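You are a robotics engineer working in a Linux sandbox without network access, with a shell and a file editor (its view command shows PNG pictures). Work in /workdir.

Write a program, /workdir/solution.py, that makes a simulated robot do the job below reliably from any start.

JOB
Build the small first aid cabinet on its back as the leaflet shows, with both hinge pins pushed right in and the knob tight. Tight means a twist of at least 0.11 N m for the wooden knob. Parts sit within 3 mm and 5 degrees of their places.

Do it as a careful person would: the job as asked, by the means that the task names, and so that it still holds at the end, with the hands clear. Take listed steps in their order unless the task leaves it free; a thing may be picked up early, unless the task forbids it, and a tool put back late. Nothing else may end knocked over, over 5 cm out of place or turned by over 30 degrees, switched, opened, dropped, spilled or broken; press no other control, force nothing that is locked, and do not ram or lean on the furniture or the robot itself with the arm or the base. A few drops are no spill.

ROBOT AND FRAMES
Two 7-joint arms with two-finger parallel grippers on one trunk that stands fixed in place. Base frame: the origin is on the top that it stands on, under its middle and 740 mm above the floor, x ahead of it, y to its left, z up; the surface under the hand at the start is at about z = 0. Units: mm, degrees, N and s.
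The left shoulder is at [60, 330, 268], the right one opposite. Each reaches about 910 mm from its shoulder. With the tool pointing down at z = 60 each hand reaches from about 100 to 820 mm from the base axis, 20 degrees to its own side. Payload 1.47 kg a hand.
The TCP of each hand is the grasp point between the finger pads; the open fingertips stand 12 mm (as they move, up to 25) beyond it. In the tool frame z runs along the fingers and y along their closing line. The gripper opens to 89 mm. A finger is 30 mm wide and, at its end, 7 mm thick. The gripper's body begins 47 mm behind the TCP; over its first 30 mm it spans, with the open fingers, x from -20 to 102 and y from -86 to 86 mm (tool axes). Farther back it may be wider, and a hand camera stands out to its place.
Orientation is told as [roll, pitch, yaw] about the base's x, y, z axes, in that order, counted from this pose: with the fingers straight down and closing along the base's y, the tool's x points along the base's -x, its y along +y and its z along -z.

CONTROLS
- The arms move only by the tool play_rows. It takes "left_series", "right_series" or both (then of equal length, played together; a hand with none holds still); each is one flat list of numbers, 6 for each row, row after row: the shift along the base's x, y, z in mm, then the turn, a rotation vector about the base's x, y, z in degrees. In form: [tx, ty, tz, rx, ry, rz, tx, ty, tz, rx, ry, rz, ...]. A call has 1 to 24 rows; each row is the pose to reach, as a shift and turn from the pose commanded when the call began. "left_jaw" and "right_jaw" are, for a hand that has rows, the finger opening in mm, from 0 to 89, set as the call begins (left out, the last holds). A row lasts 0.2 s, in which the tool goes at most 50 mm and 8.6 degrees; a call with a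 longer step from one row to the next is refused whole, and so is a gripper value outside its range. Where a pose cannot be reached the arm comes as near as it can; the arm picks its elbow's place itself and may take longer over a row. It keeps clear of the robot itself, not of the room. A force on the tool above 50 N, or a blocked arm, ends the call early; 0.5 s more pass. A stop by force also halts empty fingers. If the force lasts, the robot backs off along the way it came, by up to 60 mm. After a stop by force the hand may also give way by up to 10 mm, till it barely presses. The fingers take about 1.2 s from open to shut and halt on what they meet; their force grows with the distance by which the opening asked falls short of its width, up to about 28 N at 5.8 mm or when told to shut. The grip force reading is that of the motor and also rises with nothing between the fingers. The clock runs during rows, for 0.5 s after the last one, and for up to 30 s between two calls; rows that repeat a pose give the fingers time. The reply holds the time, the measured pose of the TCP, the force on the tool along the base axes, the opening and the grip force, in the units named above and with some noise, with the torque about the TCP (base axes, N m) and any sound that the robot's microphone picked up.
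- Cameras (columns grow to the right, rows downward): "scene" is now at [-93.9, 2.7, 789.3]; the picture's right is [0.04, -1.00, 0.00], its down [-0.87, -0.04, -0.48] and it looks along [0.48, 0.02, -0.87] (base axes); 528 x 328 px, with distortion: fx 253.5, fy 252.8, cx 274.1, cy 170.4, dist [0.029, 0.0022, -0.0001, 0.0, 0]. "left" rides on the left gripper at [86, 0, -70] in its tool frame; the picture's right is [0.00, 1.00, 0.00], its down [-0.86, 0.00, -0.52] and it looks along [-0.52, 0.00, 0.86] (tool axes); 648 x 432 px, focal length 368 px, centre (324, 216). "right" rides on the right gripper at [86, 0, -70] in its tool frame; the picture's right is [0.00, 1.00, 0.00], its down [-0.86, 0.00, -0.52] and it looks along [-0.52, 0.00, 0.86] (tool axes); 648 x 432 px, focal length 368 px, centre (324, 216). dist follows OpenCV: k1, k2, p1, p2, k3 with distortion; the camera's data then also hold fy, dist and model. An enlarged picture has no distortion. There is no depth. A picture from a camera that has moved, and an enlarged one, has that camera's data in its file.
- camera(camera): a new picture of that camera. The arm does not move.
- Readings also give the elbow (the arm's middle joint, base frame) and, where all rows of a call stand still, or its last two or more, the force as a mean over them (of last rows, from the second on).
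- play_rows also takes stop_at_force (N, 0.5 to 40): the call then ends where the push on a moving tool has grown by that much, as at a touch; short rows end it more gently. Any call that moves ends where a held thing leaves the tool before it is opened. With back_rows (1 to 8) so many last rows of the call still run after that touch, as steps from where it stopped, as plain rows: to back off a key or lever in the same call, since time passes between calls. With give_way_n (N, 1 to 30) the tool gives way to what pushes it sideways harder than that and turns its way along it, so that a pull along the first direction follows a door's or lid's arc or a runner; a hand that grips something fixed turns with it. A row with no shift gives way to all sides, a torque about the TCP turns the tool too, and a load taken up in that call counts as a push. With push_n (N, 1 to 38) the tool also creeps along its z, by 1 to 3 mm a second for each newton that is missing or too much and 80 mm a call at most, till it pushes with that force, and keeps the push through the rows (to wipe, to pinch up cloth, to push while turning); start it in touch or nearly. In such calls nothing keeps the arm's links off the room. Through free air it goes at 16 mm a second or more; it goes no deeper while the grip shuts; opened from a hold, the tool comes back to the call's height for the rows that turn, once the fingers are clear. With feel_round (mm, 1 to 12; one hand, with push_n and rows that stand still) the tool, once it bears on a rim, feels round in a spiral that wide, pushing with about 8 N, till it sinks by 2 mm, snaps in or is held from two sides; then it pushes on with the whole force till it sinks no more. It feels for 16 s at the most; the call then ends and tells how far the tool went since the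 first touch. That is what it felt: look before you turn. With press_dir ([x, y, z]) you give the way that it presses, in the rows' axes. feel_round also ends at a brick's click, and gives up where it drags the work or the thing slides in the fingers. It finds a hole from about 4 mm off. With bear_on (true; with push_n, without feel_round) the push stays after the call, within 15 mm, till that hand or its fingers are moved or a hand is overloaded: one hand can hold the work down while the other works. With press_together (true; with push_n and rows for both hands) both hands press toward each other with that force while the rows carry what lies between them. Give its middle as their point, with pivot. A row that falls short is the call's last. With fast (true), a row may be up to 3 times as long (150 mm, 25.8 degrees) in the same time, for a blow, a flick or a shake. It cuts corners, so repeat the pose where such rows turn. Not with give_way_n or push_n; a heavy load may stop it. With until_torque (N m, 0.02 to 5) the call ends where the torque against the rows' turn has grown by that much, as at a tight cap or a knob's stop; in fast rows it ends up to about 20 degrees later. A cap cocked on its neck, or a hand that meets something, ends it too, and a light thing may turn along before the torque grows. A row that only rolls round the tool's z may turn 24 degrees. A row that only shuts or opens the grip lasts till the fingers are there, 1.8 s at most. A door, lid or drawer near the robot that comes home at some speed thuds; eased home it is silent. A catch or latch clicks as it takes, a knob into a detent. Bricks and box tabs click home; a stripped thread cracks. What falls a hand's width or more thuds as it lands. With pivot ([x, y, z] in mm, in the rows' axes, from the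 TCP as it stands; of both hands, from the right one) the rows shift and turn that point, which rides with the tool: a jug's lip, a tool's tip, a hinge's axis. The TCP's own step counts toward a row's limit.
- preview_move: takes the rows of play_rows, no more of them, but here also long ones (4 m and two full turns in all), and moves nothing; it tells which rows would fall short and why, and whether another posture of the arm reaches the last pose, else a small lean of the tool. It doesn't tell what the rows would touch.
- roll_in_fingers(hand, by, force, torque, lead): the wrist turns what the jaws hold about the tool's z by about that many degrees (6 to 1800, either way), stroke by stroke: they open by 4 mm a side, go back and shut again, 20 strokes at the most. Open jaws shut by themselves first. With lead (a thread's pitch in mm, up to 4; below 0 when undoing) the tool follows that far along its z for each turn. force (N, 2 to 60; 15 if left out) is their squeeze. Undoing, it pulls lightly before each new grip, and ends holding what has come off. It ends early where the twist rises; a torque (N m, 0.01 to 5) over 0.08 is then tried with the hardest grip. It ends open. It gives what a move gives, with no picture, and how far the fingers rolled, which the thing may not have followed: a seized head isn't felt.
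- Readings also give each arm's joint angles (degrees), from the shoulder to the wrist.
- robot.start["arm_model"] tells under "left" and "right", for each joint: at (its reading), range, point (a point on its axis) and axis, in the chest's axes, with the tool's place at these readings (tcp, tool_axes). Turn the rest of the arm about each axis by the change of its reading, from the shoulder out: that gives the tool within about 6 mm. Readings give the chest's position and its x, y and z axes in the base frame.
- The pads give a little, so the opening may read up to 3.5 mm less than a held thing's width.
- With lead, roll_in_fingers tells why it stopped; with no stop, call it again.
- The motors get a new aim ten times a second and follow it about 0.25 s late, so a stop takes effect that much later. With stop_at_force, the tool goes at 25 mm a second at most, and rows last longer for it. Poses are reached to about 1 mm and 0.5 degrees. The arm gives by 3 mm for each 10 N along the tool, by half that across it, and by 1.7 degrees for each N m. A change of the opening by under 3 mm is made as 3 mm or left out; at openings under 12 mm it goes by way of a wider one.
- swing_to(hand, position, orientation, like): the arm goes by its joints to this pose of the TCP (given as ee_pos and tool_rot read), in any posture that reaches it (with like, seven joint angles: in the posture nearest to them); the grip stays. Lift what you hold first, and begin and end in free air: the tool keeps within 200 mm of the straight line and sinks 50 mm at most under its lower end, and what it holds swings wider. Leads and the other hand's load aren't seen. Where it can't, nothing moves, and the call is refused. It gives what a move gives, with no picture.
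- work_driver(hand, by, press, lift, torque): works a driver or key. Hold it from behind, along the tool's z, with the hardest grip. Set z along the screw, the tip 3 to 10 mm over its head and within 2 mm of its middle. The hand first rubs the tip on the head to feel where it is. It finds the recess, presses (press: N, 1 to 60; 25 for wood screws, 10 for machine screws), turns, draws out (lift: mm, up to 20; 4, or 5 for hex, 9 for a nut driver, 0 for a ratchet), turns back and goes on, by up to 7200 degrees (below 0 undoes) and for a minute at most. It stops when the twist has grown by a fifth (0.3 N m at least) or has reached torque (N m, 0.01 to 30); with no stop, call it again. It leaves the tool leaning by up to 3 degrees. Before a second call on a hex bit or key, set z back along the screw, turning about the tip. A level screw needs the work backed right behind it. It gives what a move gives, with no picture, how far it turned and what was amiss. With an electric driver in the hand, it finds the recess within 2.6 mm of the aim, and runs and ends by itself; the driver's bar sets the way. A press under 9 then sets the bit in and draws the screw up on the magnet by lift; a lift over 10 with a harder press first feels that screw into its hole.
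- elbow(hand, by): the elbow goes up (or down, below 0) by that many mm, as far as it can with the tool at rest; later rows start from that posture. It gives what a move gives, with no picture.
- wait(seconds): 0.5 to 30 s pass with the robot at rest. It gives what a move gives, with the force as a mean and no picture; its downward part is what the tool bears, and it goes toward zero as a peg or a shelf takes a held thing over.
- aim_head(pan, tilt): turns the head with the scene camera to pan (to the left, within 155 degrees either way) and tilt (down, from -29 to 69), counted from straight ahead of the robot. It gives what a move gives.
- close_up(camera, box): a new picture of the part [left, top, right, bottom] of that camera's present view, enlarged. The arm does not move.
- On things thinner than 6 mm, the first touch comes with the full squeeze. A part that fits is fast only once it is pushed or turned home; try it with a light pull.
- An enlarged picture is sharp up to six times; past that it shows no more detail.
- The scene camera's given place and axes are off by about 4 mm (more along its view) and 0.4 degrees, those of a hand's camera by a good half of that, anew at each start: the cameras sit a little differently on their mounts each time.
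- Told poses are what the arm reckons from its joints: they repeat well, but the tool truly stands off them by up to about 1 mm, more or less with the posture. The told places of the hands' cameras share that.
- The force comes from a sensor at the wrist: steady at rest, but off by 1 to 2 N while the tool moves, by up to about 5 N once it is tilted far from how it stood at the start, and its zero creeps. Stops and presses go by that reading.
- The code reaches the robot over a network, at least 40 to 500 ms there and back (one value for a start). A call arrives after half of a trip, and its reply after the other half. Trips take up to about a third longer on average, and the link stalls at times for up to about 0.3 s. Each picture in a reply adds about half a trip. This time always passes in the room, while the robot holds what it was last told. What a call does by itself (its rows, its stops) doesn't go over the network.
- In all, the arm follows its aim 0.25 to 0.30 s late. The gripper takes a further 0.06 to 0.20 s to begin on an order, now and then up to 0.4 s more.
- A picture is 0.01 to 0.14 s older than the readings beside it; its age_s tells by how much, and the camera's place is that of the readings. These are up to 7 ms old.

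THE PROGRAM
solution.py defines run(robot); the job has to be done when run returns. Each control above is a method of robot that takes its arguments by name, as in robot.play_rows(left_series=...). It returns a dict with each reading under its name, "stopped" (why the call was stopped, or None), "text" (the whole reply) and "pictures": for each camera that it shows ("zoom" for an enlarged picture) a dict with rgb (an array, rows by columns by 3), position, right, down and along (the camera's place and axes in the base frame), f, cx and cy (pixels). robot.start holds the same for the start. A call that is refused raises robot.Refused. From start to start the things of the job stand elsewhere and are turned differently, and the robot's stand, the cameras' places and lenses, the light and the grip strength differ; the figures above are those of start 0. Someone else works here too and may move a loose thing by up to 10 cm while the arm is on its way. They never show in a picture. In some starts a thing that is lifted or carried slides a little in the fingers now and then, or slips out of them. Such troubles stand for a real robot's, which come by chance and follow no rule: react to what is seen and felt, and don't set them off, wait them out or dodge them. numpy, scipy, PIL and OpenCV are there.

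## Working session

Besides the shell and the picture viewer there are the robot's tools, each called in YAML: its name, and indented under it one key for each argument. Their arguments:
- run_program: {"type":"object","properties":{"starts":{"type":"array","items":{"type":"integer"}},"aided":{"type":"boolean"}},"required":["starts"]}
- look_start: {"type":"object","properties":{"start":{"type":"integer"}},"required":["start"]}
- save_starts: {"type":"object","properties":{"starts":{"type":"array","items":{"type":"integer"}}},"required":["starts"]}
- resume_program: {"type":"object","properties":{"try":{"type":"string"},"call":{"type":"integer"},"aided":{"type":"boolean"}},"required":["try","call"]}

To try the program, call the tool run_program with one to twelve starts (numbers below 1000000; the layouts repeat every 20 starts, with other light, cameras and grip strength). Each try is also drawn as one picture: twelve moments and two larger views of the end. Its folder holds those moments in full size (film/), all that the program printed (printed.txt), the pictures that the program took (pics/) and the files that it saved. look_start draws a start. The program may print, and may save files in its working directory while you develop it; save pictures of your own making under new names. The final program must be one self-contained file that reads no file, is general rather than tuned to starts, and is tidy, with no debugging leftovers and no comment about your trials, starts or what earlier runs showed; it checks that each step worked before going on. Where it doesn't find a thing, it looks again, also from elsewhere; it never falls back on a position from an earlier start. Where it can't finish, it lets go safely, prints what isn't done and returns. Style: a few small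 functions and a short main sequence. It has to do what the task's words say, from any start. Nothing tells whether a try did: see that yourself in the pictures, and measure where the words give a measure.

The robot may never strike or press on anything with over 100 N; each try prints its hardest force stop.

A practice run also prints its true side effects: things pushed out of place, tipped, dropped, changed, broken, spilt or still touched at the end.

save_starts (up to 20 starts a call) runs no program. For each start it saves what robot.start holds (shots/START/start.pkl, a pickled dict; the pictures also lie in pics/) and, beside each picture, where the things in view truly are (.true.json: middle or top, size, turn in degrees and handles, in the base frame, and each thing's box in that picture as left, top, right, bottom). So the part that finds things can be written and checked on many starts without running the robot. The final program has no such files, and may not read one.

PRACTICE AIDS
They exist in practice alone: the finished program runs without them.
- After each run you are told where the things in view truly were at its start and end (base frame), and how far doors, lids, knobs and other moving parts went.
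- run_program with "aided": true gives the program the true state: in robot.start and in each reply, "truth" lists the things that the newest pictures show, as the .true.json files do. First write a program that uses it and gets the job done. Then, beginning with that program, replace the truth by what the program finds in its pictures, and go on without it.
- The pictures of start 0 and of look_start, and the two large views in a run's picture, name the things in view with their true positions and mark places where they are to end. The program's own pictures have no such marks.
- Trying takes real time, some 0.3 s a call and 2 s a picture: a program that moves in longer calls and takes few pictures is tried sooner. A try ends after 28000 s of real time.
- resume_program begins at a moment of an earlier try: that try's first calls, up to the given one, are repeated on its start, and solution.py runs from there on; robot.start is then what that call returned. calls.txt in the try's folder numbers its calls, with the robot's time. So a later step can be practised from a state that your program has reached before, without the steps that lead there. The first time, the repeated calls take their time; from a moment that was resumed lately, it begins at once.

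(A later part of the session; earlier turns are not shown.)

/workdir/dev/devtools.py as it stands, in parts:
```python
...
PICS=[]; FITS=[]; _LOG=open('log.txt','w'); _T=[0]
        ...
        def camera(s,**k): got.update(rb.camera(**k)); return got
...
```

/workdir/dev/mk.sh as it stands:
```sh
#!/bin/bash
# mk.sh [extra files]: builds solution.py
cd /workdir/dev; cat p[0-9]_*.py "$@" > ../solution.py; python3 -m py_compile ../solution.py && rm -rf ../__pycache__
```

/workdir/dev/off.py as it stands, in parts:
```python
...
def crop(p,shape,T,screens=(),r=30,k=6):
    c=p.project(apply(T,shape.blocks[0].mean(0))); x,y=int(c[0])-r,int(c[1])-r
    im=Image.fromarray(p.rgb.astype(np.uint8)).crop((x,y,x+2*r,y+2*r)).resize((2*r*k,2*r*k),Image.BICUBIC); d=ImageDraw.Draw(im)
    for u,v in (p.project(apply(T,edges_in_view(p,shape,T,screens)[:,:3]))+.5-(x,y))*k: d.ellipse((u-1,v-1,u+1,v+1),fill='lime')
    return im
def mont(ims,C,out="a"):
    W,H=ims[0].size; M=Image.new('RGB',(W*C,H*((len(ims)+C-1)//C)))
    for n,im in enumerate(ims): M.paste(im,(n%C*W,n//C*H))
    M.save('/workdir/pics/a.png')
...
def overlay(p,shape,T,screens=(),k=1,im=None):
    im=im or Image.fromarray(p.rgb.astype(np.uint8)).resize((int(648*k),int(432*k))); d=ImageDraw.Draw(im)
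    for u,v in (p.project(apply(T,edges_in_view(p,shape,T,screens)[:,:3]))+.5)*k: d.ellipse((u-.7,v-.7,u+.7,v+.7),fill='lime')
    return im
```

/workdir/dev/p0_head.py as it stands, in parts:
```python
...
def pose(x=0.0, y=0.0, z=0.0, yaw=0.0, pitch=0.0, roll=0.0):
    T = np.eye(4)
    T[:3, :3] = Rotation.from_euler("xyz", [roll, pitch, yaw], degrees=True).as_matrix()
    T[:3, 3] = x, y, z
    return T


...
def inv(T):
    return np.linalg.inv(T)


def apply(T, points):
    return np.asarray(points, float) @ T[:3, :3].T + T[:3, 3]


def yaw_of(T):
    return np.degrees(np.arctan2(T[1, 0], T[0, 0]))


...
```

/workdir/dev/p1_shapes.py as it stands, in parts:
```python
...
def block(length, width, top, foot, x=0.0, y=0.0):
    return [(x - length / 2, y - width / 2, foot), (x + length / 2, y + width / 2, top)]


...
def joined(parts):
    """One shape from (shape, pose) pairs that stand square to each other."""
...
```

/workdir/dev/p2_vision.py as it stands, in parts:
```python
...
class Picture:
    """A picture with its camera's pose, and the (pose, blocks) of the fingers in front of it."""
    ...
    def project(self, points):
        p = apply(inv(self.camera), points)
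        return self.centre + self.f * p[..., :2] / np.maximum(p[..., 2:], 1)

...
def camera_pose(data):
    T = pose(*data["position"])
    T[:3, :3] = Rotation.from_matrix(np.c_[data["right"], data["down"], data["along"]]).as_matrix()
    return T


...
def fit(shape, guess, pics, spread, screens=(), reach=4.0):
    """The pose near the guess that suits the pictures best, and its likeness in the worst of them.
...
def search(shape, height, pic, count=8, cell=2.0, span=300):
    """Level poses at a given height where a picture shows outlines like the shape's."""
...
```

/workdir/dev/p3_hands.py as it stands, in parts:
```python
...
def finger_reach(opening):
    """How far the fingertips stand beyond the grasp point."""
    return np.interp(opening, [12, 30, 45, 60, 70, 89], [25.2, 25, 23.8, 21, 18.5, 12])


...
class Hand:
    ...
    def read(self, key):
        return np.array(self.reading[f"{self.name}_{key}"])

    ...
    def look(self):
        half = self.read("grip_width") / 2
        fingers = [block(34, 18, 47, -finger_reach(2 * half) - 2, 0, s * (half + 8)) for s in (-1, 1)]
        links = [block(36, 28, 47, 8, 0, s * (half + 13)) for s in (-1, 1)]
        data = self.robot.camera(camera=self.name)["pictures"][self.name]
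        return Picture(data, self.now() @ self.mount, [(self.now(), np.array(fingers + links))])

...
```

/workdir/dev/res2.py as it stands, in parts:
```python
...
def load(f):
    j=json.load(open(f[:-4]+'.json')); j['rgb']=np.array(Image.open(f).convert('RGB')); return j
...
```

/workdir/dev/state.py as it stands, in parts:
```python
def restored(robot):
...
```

```bash
cd /workdir/dev; python3 res2.py 84 337 11; cat off.py | head -60; cat > un.py <<'EOF'
# pictures of an unaided run with the calibrated mount (after res2.py)
from off import *
import re,json
exec(open('state.py').read())
def loadu(run,s):
    d=f'/workdir/runs/{run:03d}_start{s}'
    fs=sorted(glob.glob(d+'/pics/*.png'),key=lambda f:int(os.path.basename(f).split('_')[0]))
    mounts=eval(re.search(r"np\.array\((\{.*\})\[name\]\)",open('state.py').read()).group(1))
    tool=np.diag([-1.,1,-1,1]); told=np.eye(4); told[:3,3]=86,0,-70
    told[:3,:3]=np.c_[[0,1,0],[-np.cos(np.radians(31)),0,-np.sin(np.radians(31))],[-np.sin(np.radians(31)),0,np.cos(np.radians(31))]]
    def P(i,half=6):
        f=fs[i]; j=json.load(open(f[:-4]+'.json')); j['rgb']=np.array(Image.open(f).convert('RGB'))
        now=camera_pose(j)@inv(tool@told)
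        fingers=[block(34,18,47,-finger_reach(2*half)-2,0,s*(half+8)) for s in (-1,1)]+[block(36,28,47,8,0,s*(half+13)) for s in (-1,1)]
        p=Picture(j,now@np.array(mounts['left' if 'left' in f else 'right']),[(now,np.array(fingers))]); p.tool=now; p.n=i; return p
    return P
EOF
```

```text
right [-3.7   0.84  1.74  0.09  0.13 -0.07] [np.float64(1.0), np.float64(0.99), np.float64(1.0), np.float64(1.0), np.float64(1.0), np.float64(0.99)]
0.2000000000002018
left [ 2.3   0.47  1.49  0.06 -0.16  0.35] [np.float64(1.0), np.float64(0.99), np.float64(1.0), np.float64(1.0), np.float64(1.0), np.float64(0.99)]
-0.04999999999980176
# offline helpers for unaided runs
import sys,glob,os,json,subprocess,numpy as np
from PIL import Image,ImageDraw
exec(''.join(open(f).read() for f in 'p0_head.py p1_shapes.py p2_vision.py p3_hands.py p4_job.py'.split()))
np.set_printoptions(precision=2,suppress=True,linewidth=200)
def loadu(run_,s,built):
    subprocess.run(['python3','res2.py',str(run_),str(s),str(built)],capture_output=True)
    ns=dict(globals()); exec(open('state.py').read(),ns)
    class R: start=None
    l,r,c=ns['restored'](R); d=f'/workdir/runs/{run_:03d}_start{s}'
    fs=sorted(glob.glob(d+'/pics/*.png'),key=lambda f:int(os.path.basename(f).split('_')[0]))
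    tool=np.diag([-1.,1,-1,1]); told=np.eye(4); told[:3,3]=86,0,-70
    told[:3,:3]=np.c_[[0,1,0],[-np.cos(np.radians(31)),0,-np.sin(np.radians(31))],[-np.sin(np.radians(31)),0,np.cos(np.radians(31))]]
    def P(i,h=44.4):
        f=fs[i]; j=json.load(open(f[:-4]+'.json')); j['rgb']=np.array(Image.open(f).convert('RGB'))
        now=camera_pose(j)@inv(tool@told)
        fingers=[block(34,18,47,-14,0,s*(h+8)) for s in (-1,1)]+[block(36,28,47,8,0,s*(h+13)) for s in (-1,1)]
        return Picture(j,now@(l if 'left' in f else r).mount,[(now,np.array(fingers))])
    return P,c
def crop(p,shape,T,screens=(),r=30,k=6):
    c=p.project(apply(T,shape.blocks[0].mean(0))); x,y=int(c[0])-r,int(c[1])-r
    im=Image.fromarray(p.rgb.astype(np.uint8)).crop((x,y,x+2*r,y+2*r)).resize((2*r*k,2*r*k),Image.BICUBIC); d=ImageDraw.Draw(im)
    for u,v in (p.project(apply(T,edges_in_view(p,shape,T,screens)[:,:3]))+.5-(x,y))*k: d.ellipse((u-1,v-1,u+1,v+1),fill='lime')
    return im
def mont(ims,C,out="a"):
    W,H=ims[0].size; M=Image.new('RGB',(W*C,H*((len(ims)+C-1)//C)))
    for n,im in enumerate(ims): M.paste(im,(n%C*W,n//C*H))
    M.save('/workdir/pics/a.png')
import pickle
HERE='/workdir/dev'
def overlay(p,shape,T,screens=(),k=1,im=None):
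    im=im or Image.fromarray(p.rgb.astype(np.uint8)).resize((int(648*k),int(432*k))); d=ImageDraw.Draw(im)
    for u,v in (p.project(apply(T,edges_in_view(p,shape,T,screens)[:,:3]))+.5)*k: d.ellipse((u-.7,v-.7,u+.7,v+.7),fill='lime')
    return im
```

```bash
cd /workdir/dev; rm un.py; cat > t1.py <<'EOF'
from off import *
P,c=loadu(84,337,11)
def xyy(T): return np.r_[T[:3,3],yaw_of(T)]
S=joined(c.parts)
T=pose(384,-56,12,-93)
for i in (131,132,133,134):
    U,l=fit(S,T,[P(i)],(3,3,0.2,0.05,0.05,1)); print(i,xyy(U),l)
    if i==131: T=U
ims=[]
for i in (137,141,145,149):
    p=P(i,6); U,l=fit(S,T,[p],(3,3,0.2,0.05,0.05,1)); print(i,xyy(U),l, 'knuckle',apply(U,(-140,-97,72)), 'vs', apply(T,(-140,-97,72)))
    im=overlay(p,S,U,k=2.5).crop((600,500,1620,1080)); ims.append(im)
U,l=fit(S,T,[P(166)],(3,3,0.2,0.05,0.05,1)); print(166,xyy(U),l)
mont(ims[:2],1)
EOF
python3 t1.py
```

```text
131 [381.6  -52.94  12.25 -93.12] 0.7009271922080405
132 [381.99 -52.91  12.32 -93.26] 0.837726063755144
133 [381.78 -52.    12.41 -93.56] 0.8675327698291936
134 [381.64 -52.16  12.66 -93.59] 0.8555625961118791
137 [382.17 -50.97  12.41 -93.19] 0.5536603039676828 knuckle [293.09  94.17  84.46] vs [292.35  92.15  84.22]
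141 [382.39 -52.58  12.42 -92.8 ] 0.6984710731259712 knuckle [292.34  91.93  84.53] vs [292.35  92.15  84.22]
145 [382.21 -52.89  12.21 -92.78] 0.5850560268672286 knuckle [292.1  91.6  84.3] vs [292.35  92.15  84.22]
149 [381.85 -53.15  12.19 -92.62] 0.623557505794406 knuckle [291.36  91.08  84.31] vs [292.35  92.15  84.22]
166 [381.23 -54.98  12.46 -92.58] 0.7011867409646242
```

View /workdir/pics/a.png

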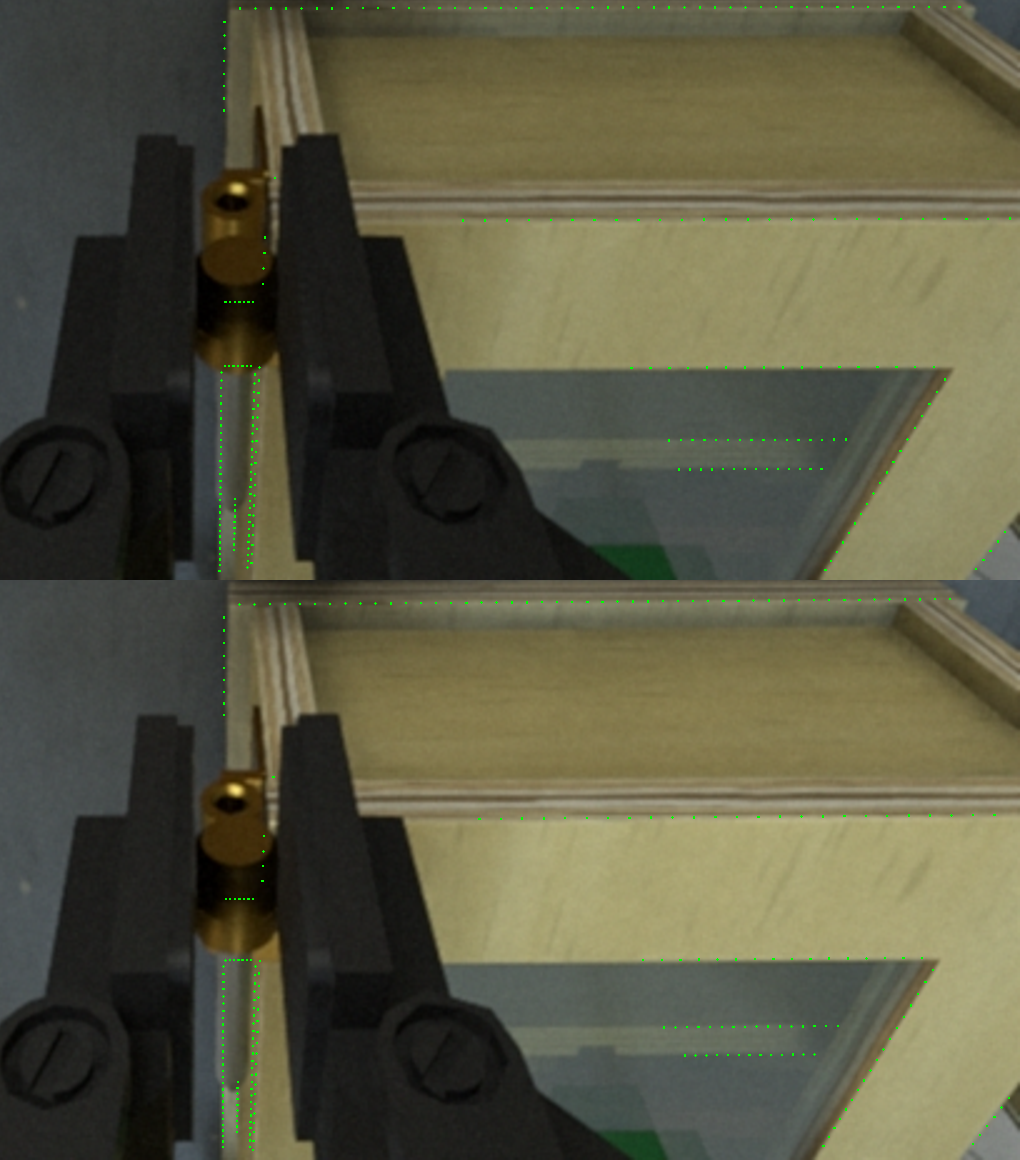

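```bash
cd /workdir/dev; cat > t1.py <<'EOF'
from off import *
P,c=loadu(84,337,11)
class R: start=None
ns=dict(globals()); exec(open('state.py').read(),ns); l,r,_=ns['restored'](R)
def xyy(T): return np.r_[T[:3,3],Rotation.from_matrix(T[:3,:3]).as_euler('xyz',degrees=True)]
S=joined(c.parts)
T=pose(382,-52,12,-93.4)
ims=[]
for i in (137,138,139,140,141,142,143,144,145,146,148):
    p=P(i,6)
    if i in (137,141,145): T,_=fit(S,T,[p],(3,3,0.2,0.05,0.05,1)); T=pose(*T[:2,3],12,yaw_of(T))
    H=p.camera@inv(r.mount)
    K=T@pose(-140,-97,72,180)
    print(i,xyy(H),'hand from place',xyy(inv(K)@H))
    im=Image.fromarray(p.rgb.astype(np.uint8)).point(lambda v:min(255,int(255*(v/255)**0.6))).resize((648*5,432*5),Image.BICUBIC); d=ImageDraw.Draw(im)
    for a in range(0,360,15):
        for rad in (2.5,6):
            u,v=(p.project(apply(K,(0,rad*np.cos(np.radians(a)),rad*np.sin(np.radians(a)))))+.5)*5; d.ellipse((u-1.5,v-1.5,u+1.5,v+1.5),fill='lime')
    im=im.crop((285*5,262*5,365*5,432*5)); ImageDraw.Draw(im).text((5,5),str(i),fill='yellow'); ims.append(im)
mont([ims[i] for i in (0,1,3,4,5,7,9,10)],4)
EOF
python3 t1.py
```

```text
137 [296.06 123.15 146.7    0.17  -0.4  -93.35] hand from place [ 29.08  -0.78  62.7    0.17  -0.4  179.95]
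138 [296.12 149.87 105.7    0.17  -0.46 -93.3 ] hand from place [ 55.76   0.7   21.7    0.17  -0.46 179.99]
139 [295.62 148.78 105.28   0.16  -0.45 -93.29] hand from place [  54.64    1.13   21.28    0.16   -0.45 -180.  ]
140 [296.04 148.27 105.52   0.17  -0.21 -93.3 ] hand from place [ 54.16   0.68  21.52   0.17  -0.21 179.99]
141 [295.57 126.8  147.44   0.19  -0.69 -93.28] hand from place [ 34.35  -0.4   63.44   0.19  -0.69 179.9 ]
142 [295.01 153.3  107.76  -0.07  -0.17 -92.87] hand from place [  60.78    1.63   23.76   -0.07   -0.17 -179.69]
143 [294.73 148.7  107.66  -0.06  -0.17 -92.86] hand from place [  56.18    1.65   23.66   -0.06   -0.17 -179.68]
144 [294.52 146.96 107.9   -0.     0.13 -92.79] hand from place [  54.43    1.76   23.9    -0.      0.13 -179.61]
145 [292.95 126.06 146.62   0.01  -0.28 -92.76] hand from place [  34.45    1.01   62.62    0.01   -0.28 -179.95]
146 [292.59 152.37 103.08  -0.06  -0.19 -92.68] hand from place [  60.71    2.66   19.08   -0.06   -0.19 -179.87]
148 [292.36 146.2  103.46  -0.03   0.09 -92.6 ] hand from place [  54.54    2.58   19.46   -0.03    0.09 -179.79]
```

View /workdir/pics/a.png

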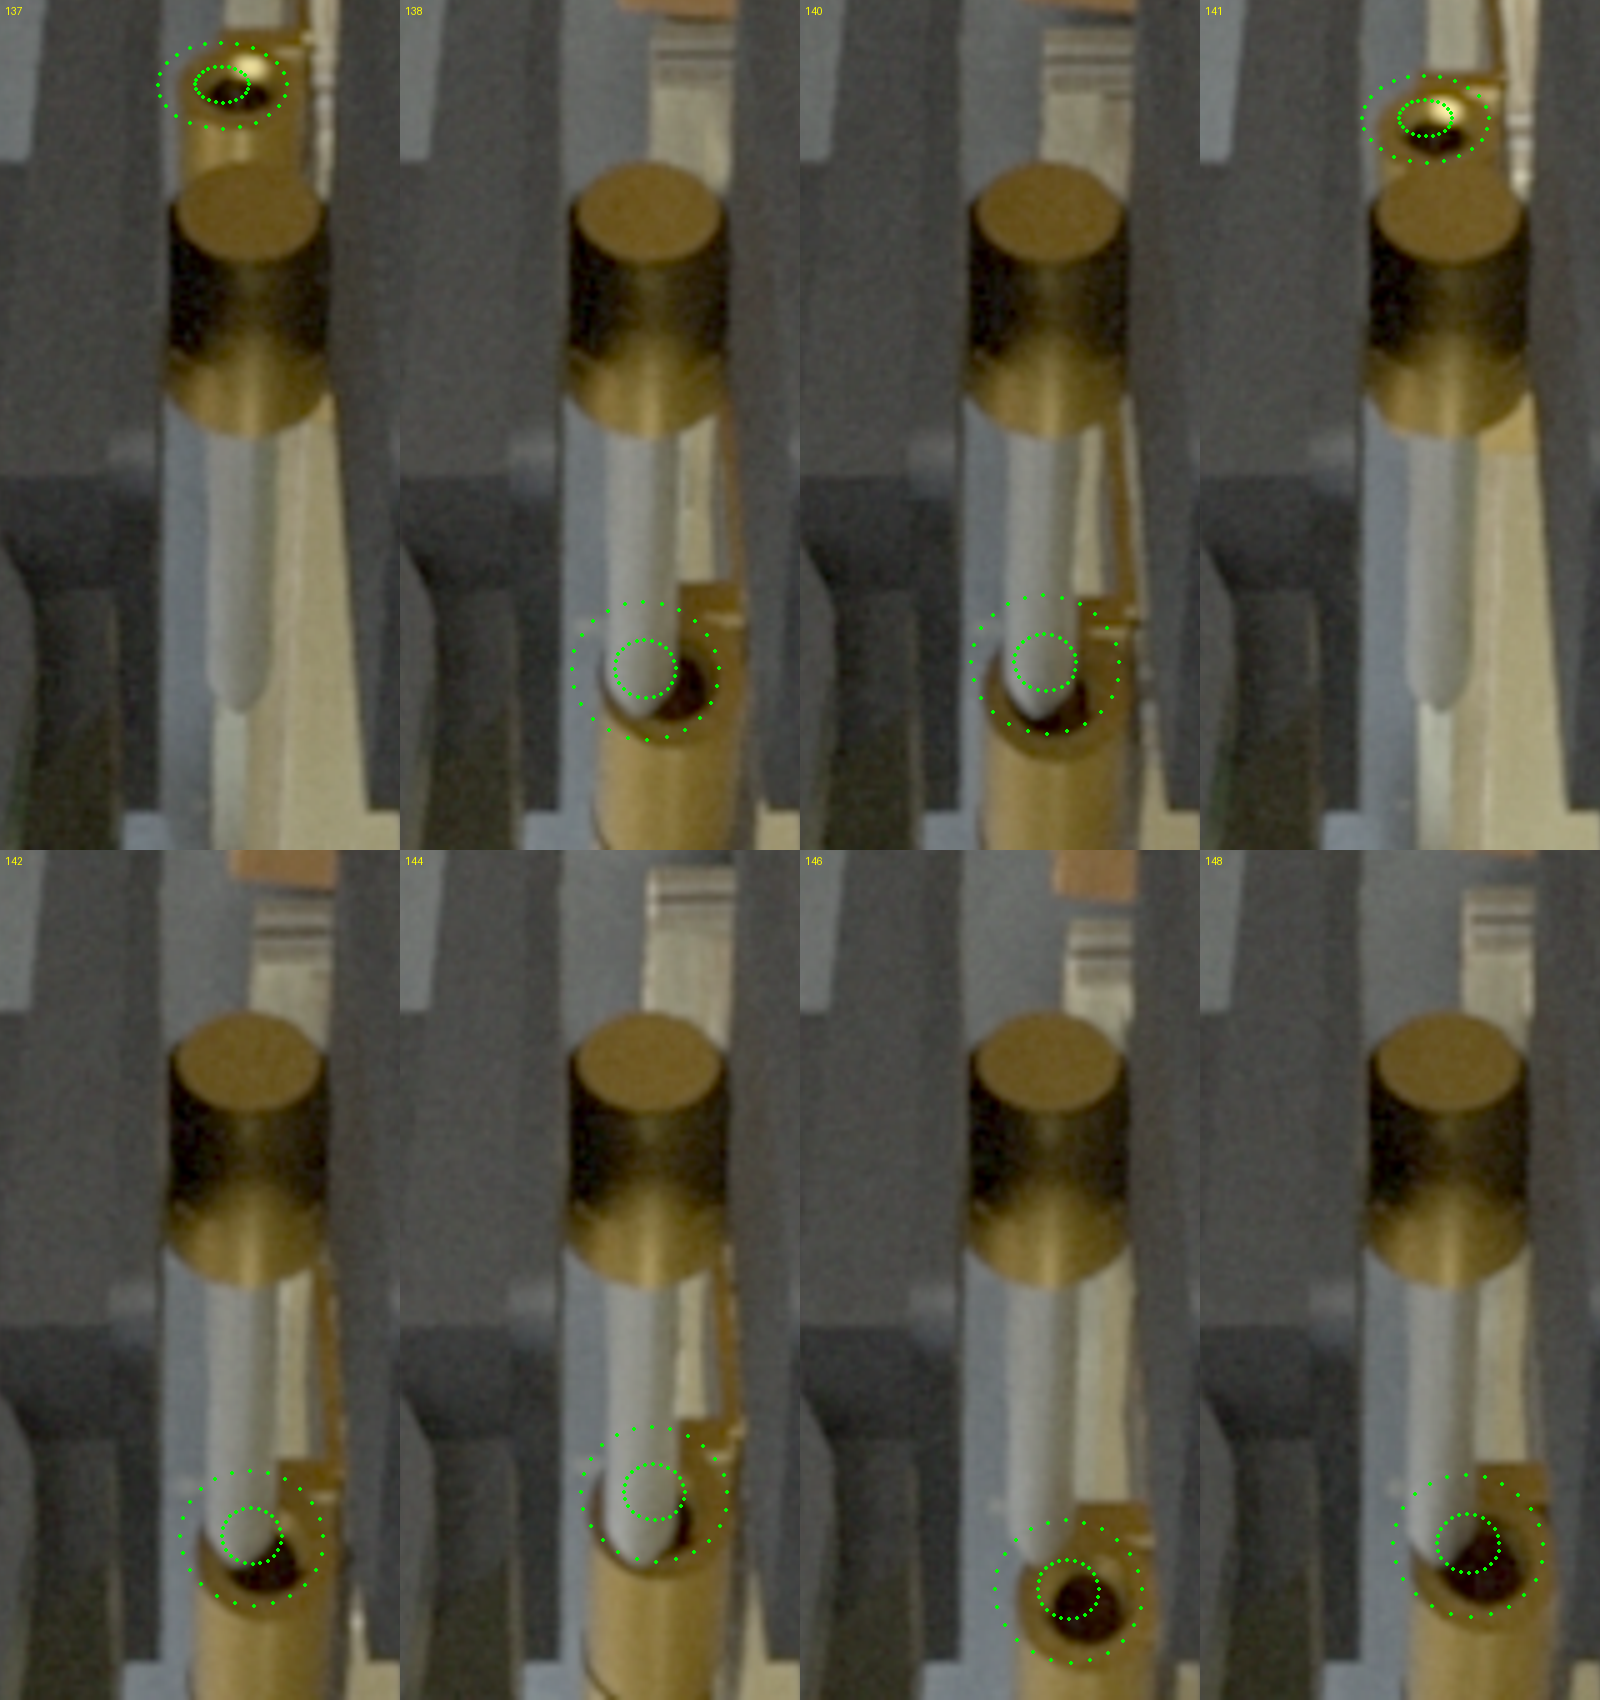

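```bash
cd /workdir/dev; sed -n 120,200p devtools.py; cat > x14.py <<'EOF'

def _run(robot):
    left,right,cabinet=restored(robot); hands=(right,left); h=right
    def tr():
        p=h.look()
        for x in PICS[-1]['truth']:
            if any(k in x['name'] for k in ('pin','door','hinge side','panel')): print('   ',{k:(np.round(v,2).tolist() if k!='name' else v) for k,v in x.items() if k in ('name','centre','yaw','tilt','size')})
        print(xyy(h.now()), h.read('contact_force'), h.read('ft_torque'))
    tr()
EOF
python3 res2.py 84 339 10; ./mk.sh devtools.py state.py x14.py
```

```text
            return r
        def roll_in_fingers(s,**k):
            r=_roll(**k); _T[0]=r['t']; log('ROLL',r['stopped'],r['right_ee_pos'],r['right_grip_width'],[l for l in r['text'].split('\n') if 'roll' in l]); return r
    try: _run(Proxy())
    except Exception as e:
        import traceback; log(traceback.format_exc()); print('CRASH',repr(e))
    finally: _pk.dump(dict(pics=PICS,fits=FITS,parts=[(_name(s),p) for s,p in _CAB[0].parts]),open('dump.pkl','wb')); print('end',_T[0],len(PICS),'pics')
_md=measure_door
def measure_door(hand,cabinet):
    d=_md(hand,cabinet); t={x['name']:np.array(x['centre']) for x in PICS[-1]['truth'] or []}; R=cabinet.pose[:3,:3]; e=inv(cabinet.pose)@d
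    tr=[((t[n]-t['cabinet back panel'])@R-w)[:2].round(1) for n,w in (('glazed cabinet door',(0,-7,0)),) if n in t and 'cabinet back panel' in t]
    say('DOOR',e[:2,3].round(1),round(yaw_of(e),1),'truth',*tr,'like',[round(float(x['like']),2) for x in FITS[-2:]])
    return d

_pg=pin_gap
def pin_gap(hand,cabinet,place):
    b=cabinet.pose; g=_pg(hand,cabinet,place); t=PICS[-1]['truth'] or []; R=cabinet.pose[:3,:3]; T=cabinet.pose@place
    pan=[np.array(x['centre']) for x in t if x['name']=='cabinet back panel']
    tr=[(abs(((x['centre']-pan[0])@R)[0])-128).round(1) for x in t if x['name']=='hinge pin' and pan and np.linalg.norm(x['centre']-T[:3,3])<50]
    say('GAP',int(np.sign(place[0,3])),'pic',len(PICS)-1,g if g is None else round(g,1),'shift',apply(inv(b@place),T[:3,3])[0].round(1),'truth',*tr); PICS[-1]['gap']=(T,g)
    return g
right [-0.38 -0.17  1.19  0.05 -0.02 -0.08] [np.float64(0.99), np.float64(0.99), np.float64(1.0), np.float64(1.0), np.float64(1.0), np.float64(0.99)]
0.15000000000020108
left [-0.31  3.04  2.09 -0.07 -0.08  0.14] [np.float64(1.0), np.float64(0.99), np.float64(1.0), np.float64(1.0), np.float64(1.0), np.float64(0.99)]
-0.27499999999980496
```

resume_program:
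  try: "084_start339"
  call: 686
  aided: true

```text
start 339: the program ran to its end; ended at 1201 s after 1 calls; force stops 0; side effects: cab pin1 is still touched; picture: runs/085_start339/film.png
truly, at the start (base frame, mm): cabinet back panel middle [316.0, -19.0, 6.0], turned -90.0 degrees; hinge side middle [258.0, 239.0, 47.0], turned -172.0 degrees; plain side middle [265.0, 188.0, 41.0], turned -172.0 degrees; end board middle [234.0, 406.0, 46.0], turned -82.0 degrees; grooved shelf middle [246.0, 319.0, 42.0], turned -82.0 degrees; end board middle [240.0, 363.0, 46.0], turned -82.0 degrees; grooved shelf middle [253.0, 275.0, 42.0], turned -82.0 degrees; divider middle [320.0, -449.0, 30.0], turned -5.0 degrees; guard rail middle [99.0, 63.0, 6.0], turned 5.0 degrees; guard rail middle [126.0, -178.0, 6.0], turned 3.0 degrees; guard rail middle [170.0, -52.0, 6.0], turned 9.0 degrees; glazed cabinet door middle [313.0, -276.0, 30.0], turned 179.0 degrees; hinge pin middle [225.0, -440.0, 13.0], turned -95.0 degrees; wooden knob middle [497.0, -360.0, 15.0], turned -109.0 degrees; leaflet middle [579.0, -30.0, 133.0], turned -90.0 degrees; door rest middle [312.0, -283.0, 9.0], turned -1.0 degrees
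truly, at the end (base frame, mm): cabinet back panel middle [315.0, -18.0, 6.0], turned -90.0 degrees; hinge side middle [226.0, -18.0, 46.0], turned -90.0 degrees; plain side middle [399.0, -17.0, 40.0], turned 90.0 degrees; grooved shelf middle [316.0, -60.0, 41.0], turned 90.0 degrees; grooved shelf middle [315.0, 24.0, 41.0], turned -90.0 degrees; divider middle [315.0, -18.0, 37.0], turned 90.0 degrees; guard rail middle [315.0, 82.0, 72.0], turned 90.0 degrees; guard rail middle [315.0, -1.0, 72.0], turned -89.0 degrees; guard rail middle [316.0, -85.0, 72.0], turned -8.0 degrees; glazed cabinet door middle [310.0, -18.0, 90.0], turned -90.0 degrees; hinge pin middle [220.0, -162.0, 85.0], turned -90.0 degrees; door rest middle [312.0, -282.0, 9.0], turned -1.0 degrees; pin block middle [265.0, -444.0, 8.0], turned -95.0 degrees; red knob middle [255.0, 515.0, 16.0], turned -90.0 degrees; short glazing bead middle [365.0, 510.0, 9.0], turned -90.0 degrees; short glazing bead middle [365.0, 555.0, 9.0], turned -90.0 degrees
    {'name': 'cabinet back panel', 'centre': [315.0, -18.0, 6.0], 'size': [280.0, 190.0, 12.0], 'yaw': -90.0, 'tilt': 0}
    {'name': 'hinge side', 'centre': [226.0, -18.0, 46.0], 'size': [280.0, 26.0, 89.0], 'yaw': -90.0, 'tilt': 1}
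    {'name': 'glazed cabinet door', 'centre': [310.0, -18.0, 90.0], 'size': [280.0, 192.0, 24.0], 'yaw': -90.0, 'tilt': 0}
    {'name': 'hinge pin', 'centre': [220.0, -162.0, 85.0], 'size': [54.0, 12.0, 12.0], 'yaw': -90.0, 'tilt': 4}
    {'name': 'door rest', 'centre': [312.0, -282.0, 9.0], 'size': [244.0, 130.0, 18.0], 'yaw': -1.0, 'tilt': 0}
    {'name': 'pin block', 'centre': [265.0, -444.0, 8.0], 'size': [56.0, 210.0, 16.0], 'yaw': -95.0, 'tilt': 0}
[ 220.5 -193.   105.8    0.4    0.1  -89.7] [-0.7  0.6 -0.6] [-0.03 -0.09 -0.03]
end 0 1 pics
```

resume_program:
  try: "084_start339"
  call: 670
  aided: true

```text
start 339: the program ran to its end; ended at 1181 s after 1 calls; force stops 0; side effects: cab pin1 is still touched; picture: runs/086_start339/film.png
truly, at the start (base frame, mm): cabinet back panel middle [316.0, -19.0, 6.0], turned -90.0 degrees; hinge side middle [258.0, 239.0, 47.0], turned -172.0 degrees; plain side middle [265.0, 188.0, 41.0], turned -172.0 degrees; end board middle [234.0, 406.0, 46.0], turned -82.0 degrees; grooved shelf middle [246.0, 319.0, 42.0], turned -82.0 degrees; end board middle [240.0, 363.0, 46.0], turned -82.0 degrees; grooved shelf middle [253.0, 275.0, 42.0], turned -82.0 degrees; divider middle [320.0, -449.0, 30.0], turned -5.0 degrees; guard rail middle [99.0, 63.0, 6.0], turned 5.0 degrees; guard rail middle [126.0, -178.0, 6.0], turned 3.0 degrees; guard rail middle [170.0, -52.0, 6.0], turned 9.0 degrees; glazed cabinet door middle [313.0, -276.0, 30.0], turned 179.0 degrees; hinge pin middle [225.0, -440.0, 13.0], turned -95.0 degrees; wooden knob middle [497.0, -360.0, 15.0], turned -109.0 degrees; leaflet middle [579.0, -30.0, 133.0], turned -90.0 degrees; door rest middle [312.0, -283.0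, 9.0], turned -1.0 degrees
truly, at the end (base frame, mm): cabinet back panel middle [316.0, -18.0, 6.0], turned -90.0 degrees; hinge side middle [225.0, -19.0, 46.0], turned -90.0 degrees; plain side middle [399.0, -17.0, 40.0], turned 90.0 degrees; end board middle [316.0, -144.0, 45.0], turned -90.0 degrees; grooved shelf middle [316.0, -60.0, 41.0], turned 90.0 degrees; grooved shelf middle [315.0, 24.0, 41.0], turned -89.0 degrees; divider middle [315.0, -18.0, 37.0], turned 90.0 degrees; guard rail middle [315.0, 82.0, 72.0], turned 91.0 degrees; guard rail middle [315.0, -2.0, 72.0], turned -89.0 degrees; guard rail middle [316.0, -86.0, 72.0], turned -86.0 degrees; glazed cabinet door middle [310.0, -19.0, 90.0], turned -90.0 degrees; hinge pin middle [220.0, -114.0, 127.0], turned -89.0 degrees; wooden knob middle [497.0, -360.0, 15.0], turned -109.0 degrees; door rest middle [312.0, -282.0, 9.0], turned -1.0 degrees; red knob middle [255.0, 515.0, 16.0], turned -90.0 degrees; short glazing bead middle [365.0, 510.0, 9.0], turned -90.0 degrees
    {'name': 'cabinet back panel', 'centre': [316.0, -18.0, 6.0], 'size': [280.0, 190.0, 12.0], 'yaw': -90.0, 'tilt': 0}
    {'name': 'hinge side', 'centre': [225.0, -19.0, 46.0], 'size': [280.0, 26.0, 89.0], 'yaw': -90.0, 'tilt': 0}
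    {'name': 'glazed cabinet door', 'centre': [310.0, -19.0, 90.0], 'size': [280.0, 192.0, 24.0], 'yaw': -90.0, 'tilt': 0}
    {'name': 'hinge pin', 'centre': [220.0, -114.0, 127.0], 'size': [54.0, 12.0, 12.0], 'yaw': -89.0, 'tilt': 1}
    {'name': 'door rest', 'centre': [312.0, -282.0, 9.0], 'size': [244.0, 130.0, 18.0], 'yaw': -1.0, 'tilt': 0}
[ 219.7 -144.1  147.1    0.5   -0.1  -89.6] [-0.6 -0.1 -0.4] [ 0.   -0.08 -0.03]
end 0 1 pics
```

resume_program:
  try: "084_start339"
  call: 674
  aided: true

```text
start 339: the program ran to its end; ended at 1190 s after 1 calls; force stops 0; side effects: cab pin1 is still touched; picture: runs/087_start339/film.png
truly, at the start (base frame, mm): cabinet back panel middle [316.0, -19.0, 6.0], turned -90.0 degrees; hinge side middle [258.0, 239.0, 47.0], turned -172.0 degrees; plain side middle [265.0, 188.0, 41.0], turned -172.0 degrees; end board middle [234.0, 406.0, 46.0], turned -82.0 degrees; grooved shelf middle [246.0, 319.0, 42.0], turned -82.0 degrees; end board middle [240.0, 363.0, 46.0], turned -82.0 degrees; grooved shelf middle [253.0, 275.0, 42.0], turned -82.0 degrees; divider middle [320.0, -449.0, 30.0], turned -5.0 degrees; guard rail middle [99.0, 63.0, 6.0], turned 5.0 degrees; guard rail middle [126.0, -178.0, 6.0], turned 3.0 degrees; guard rail middle [170.0, -52.0, 6.0], turned 9.0 degrees; glazed cabinet door middle [313.0, -276.0, 30.0], turned 179.0 degrees; hinge pin middle [225.0, -440.0, 13.0], turned -95.0 degrees; wooden knob middle [497.0, -360.0, 15.0], turned -109.0 degrees; leaflet middle [579.0, -30.0, 133.0], turned -90.0 degrees; door rest middle [312.0, -283.0, 9.0], turned -1.0 degrees
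truly, at the end (base frame, mm): cabinet back panel middle [316.0, -18.0, 6.0], turned -90.0 degrees; hinge side middle [225.0, -19.0, 46.0], turned -90.0 degrees; plain side middle [399.0, -17.0, 40.0], turned 90.0 degrees; grooved shelf middle [316.0, -60.0, 41.0], turned 90.0 degrees; grooved shelf middle [315.0, 24.0, 41.0], turned -89.0 degrees; divider middle [315.0, -18.0, 37.0], turned 90.0 degrees; guard rail middle [315.0, 82.0, 72.0], turned 91.0 degrees; guard rail middle [315.0, -2.0, 72.0], turned -89.0 degrees; guard rail middle [316.0, -86.0, 72.0], turned -86.0 degrees; glazed cabinet door middle [310.0, -19.0, 90.0], turned -90.0 degrees; hinge pin middle [220.0, -188.0, 87.0], turned -90.0 degrees; door rest middle [312.0, -282.0, 9.0], turned -1.0 degrees; pin block middle [265.0, -444.0, 8.0], turned -95.0 degrees; red knob middle [255.0, 515.0, 16.0], turned -90.0 degrees; short glazing bead middle [365.0, 510.0, 9.0], turned -90.0 degrees; short glazing bead middle [365.0, 555.0, 9.0], turned -90.0 degrees
    {'name': 'cabinet back panel', 'centre': [316.0, -18.0, 6.0], 'size': [280.0, 190.0, 12.0], 'yaw': -90.0, 'tilt': 0}
    {'name': 'hinge side', 'centre': [225.0, -19.0, 46.0], 'size': [280.0, 26.0, 89.0], 'yaw': -90.0, 'tilt': 0}
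    {'name': 'glazed cabinet door', 'centre': [310.0, -19.0, 90.0], 'size': [280.0, 192.0, 24.0], 'yaw': -90.0, 'tilt': 0}
    {'name': 'hinge pin', 'centre': [220.0, -188.0, 87.0], 'size': [54.0, 12.0, 12.0], 'yaw': -90.0, 'tilt': 1}
    {'name': 'door rest', 'centre': [312.0, -282.0, 9.0], 'size': [244.0, 130.0, 18.0], 'yaw': -1.0, 'tilt': 0}
    {'name': 'pin block', 'centre': [265.0, -444.0, 8.0], 'size': [56.0, 210.0, 16.0], 'yaw': -95.0, 'tilt': 0}
[ 220.6 -218.8  106.7    0.4    0.1  -89.7] [-0.8  0.2 -0.2] [-0.04 -0.11 -0.03]
end 0 1 pics
```

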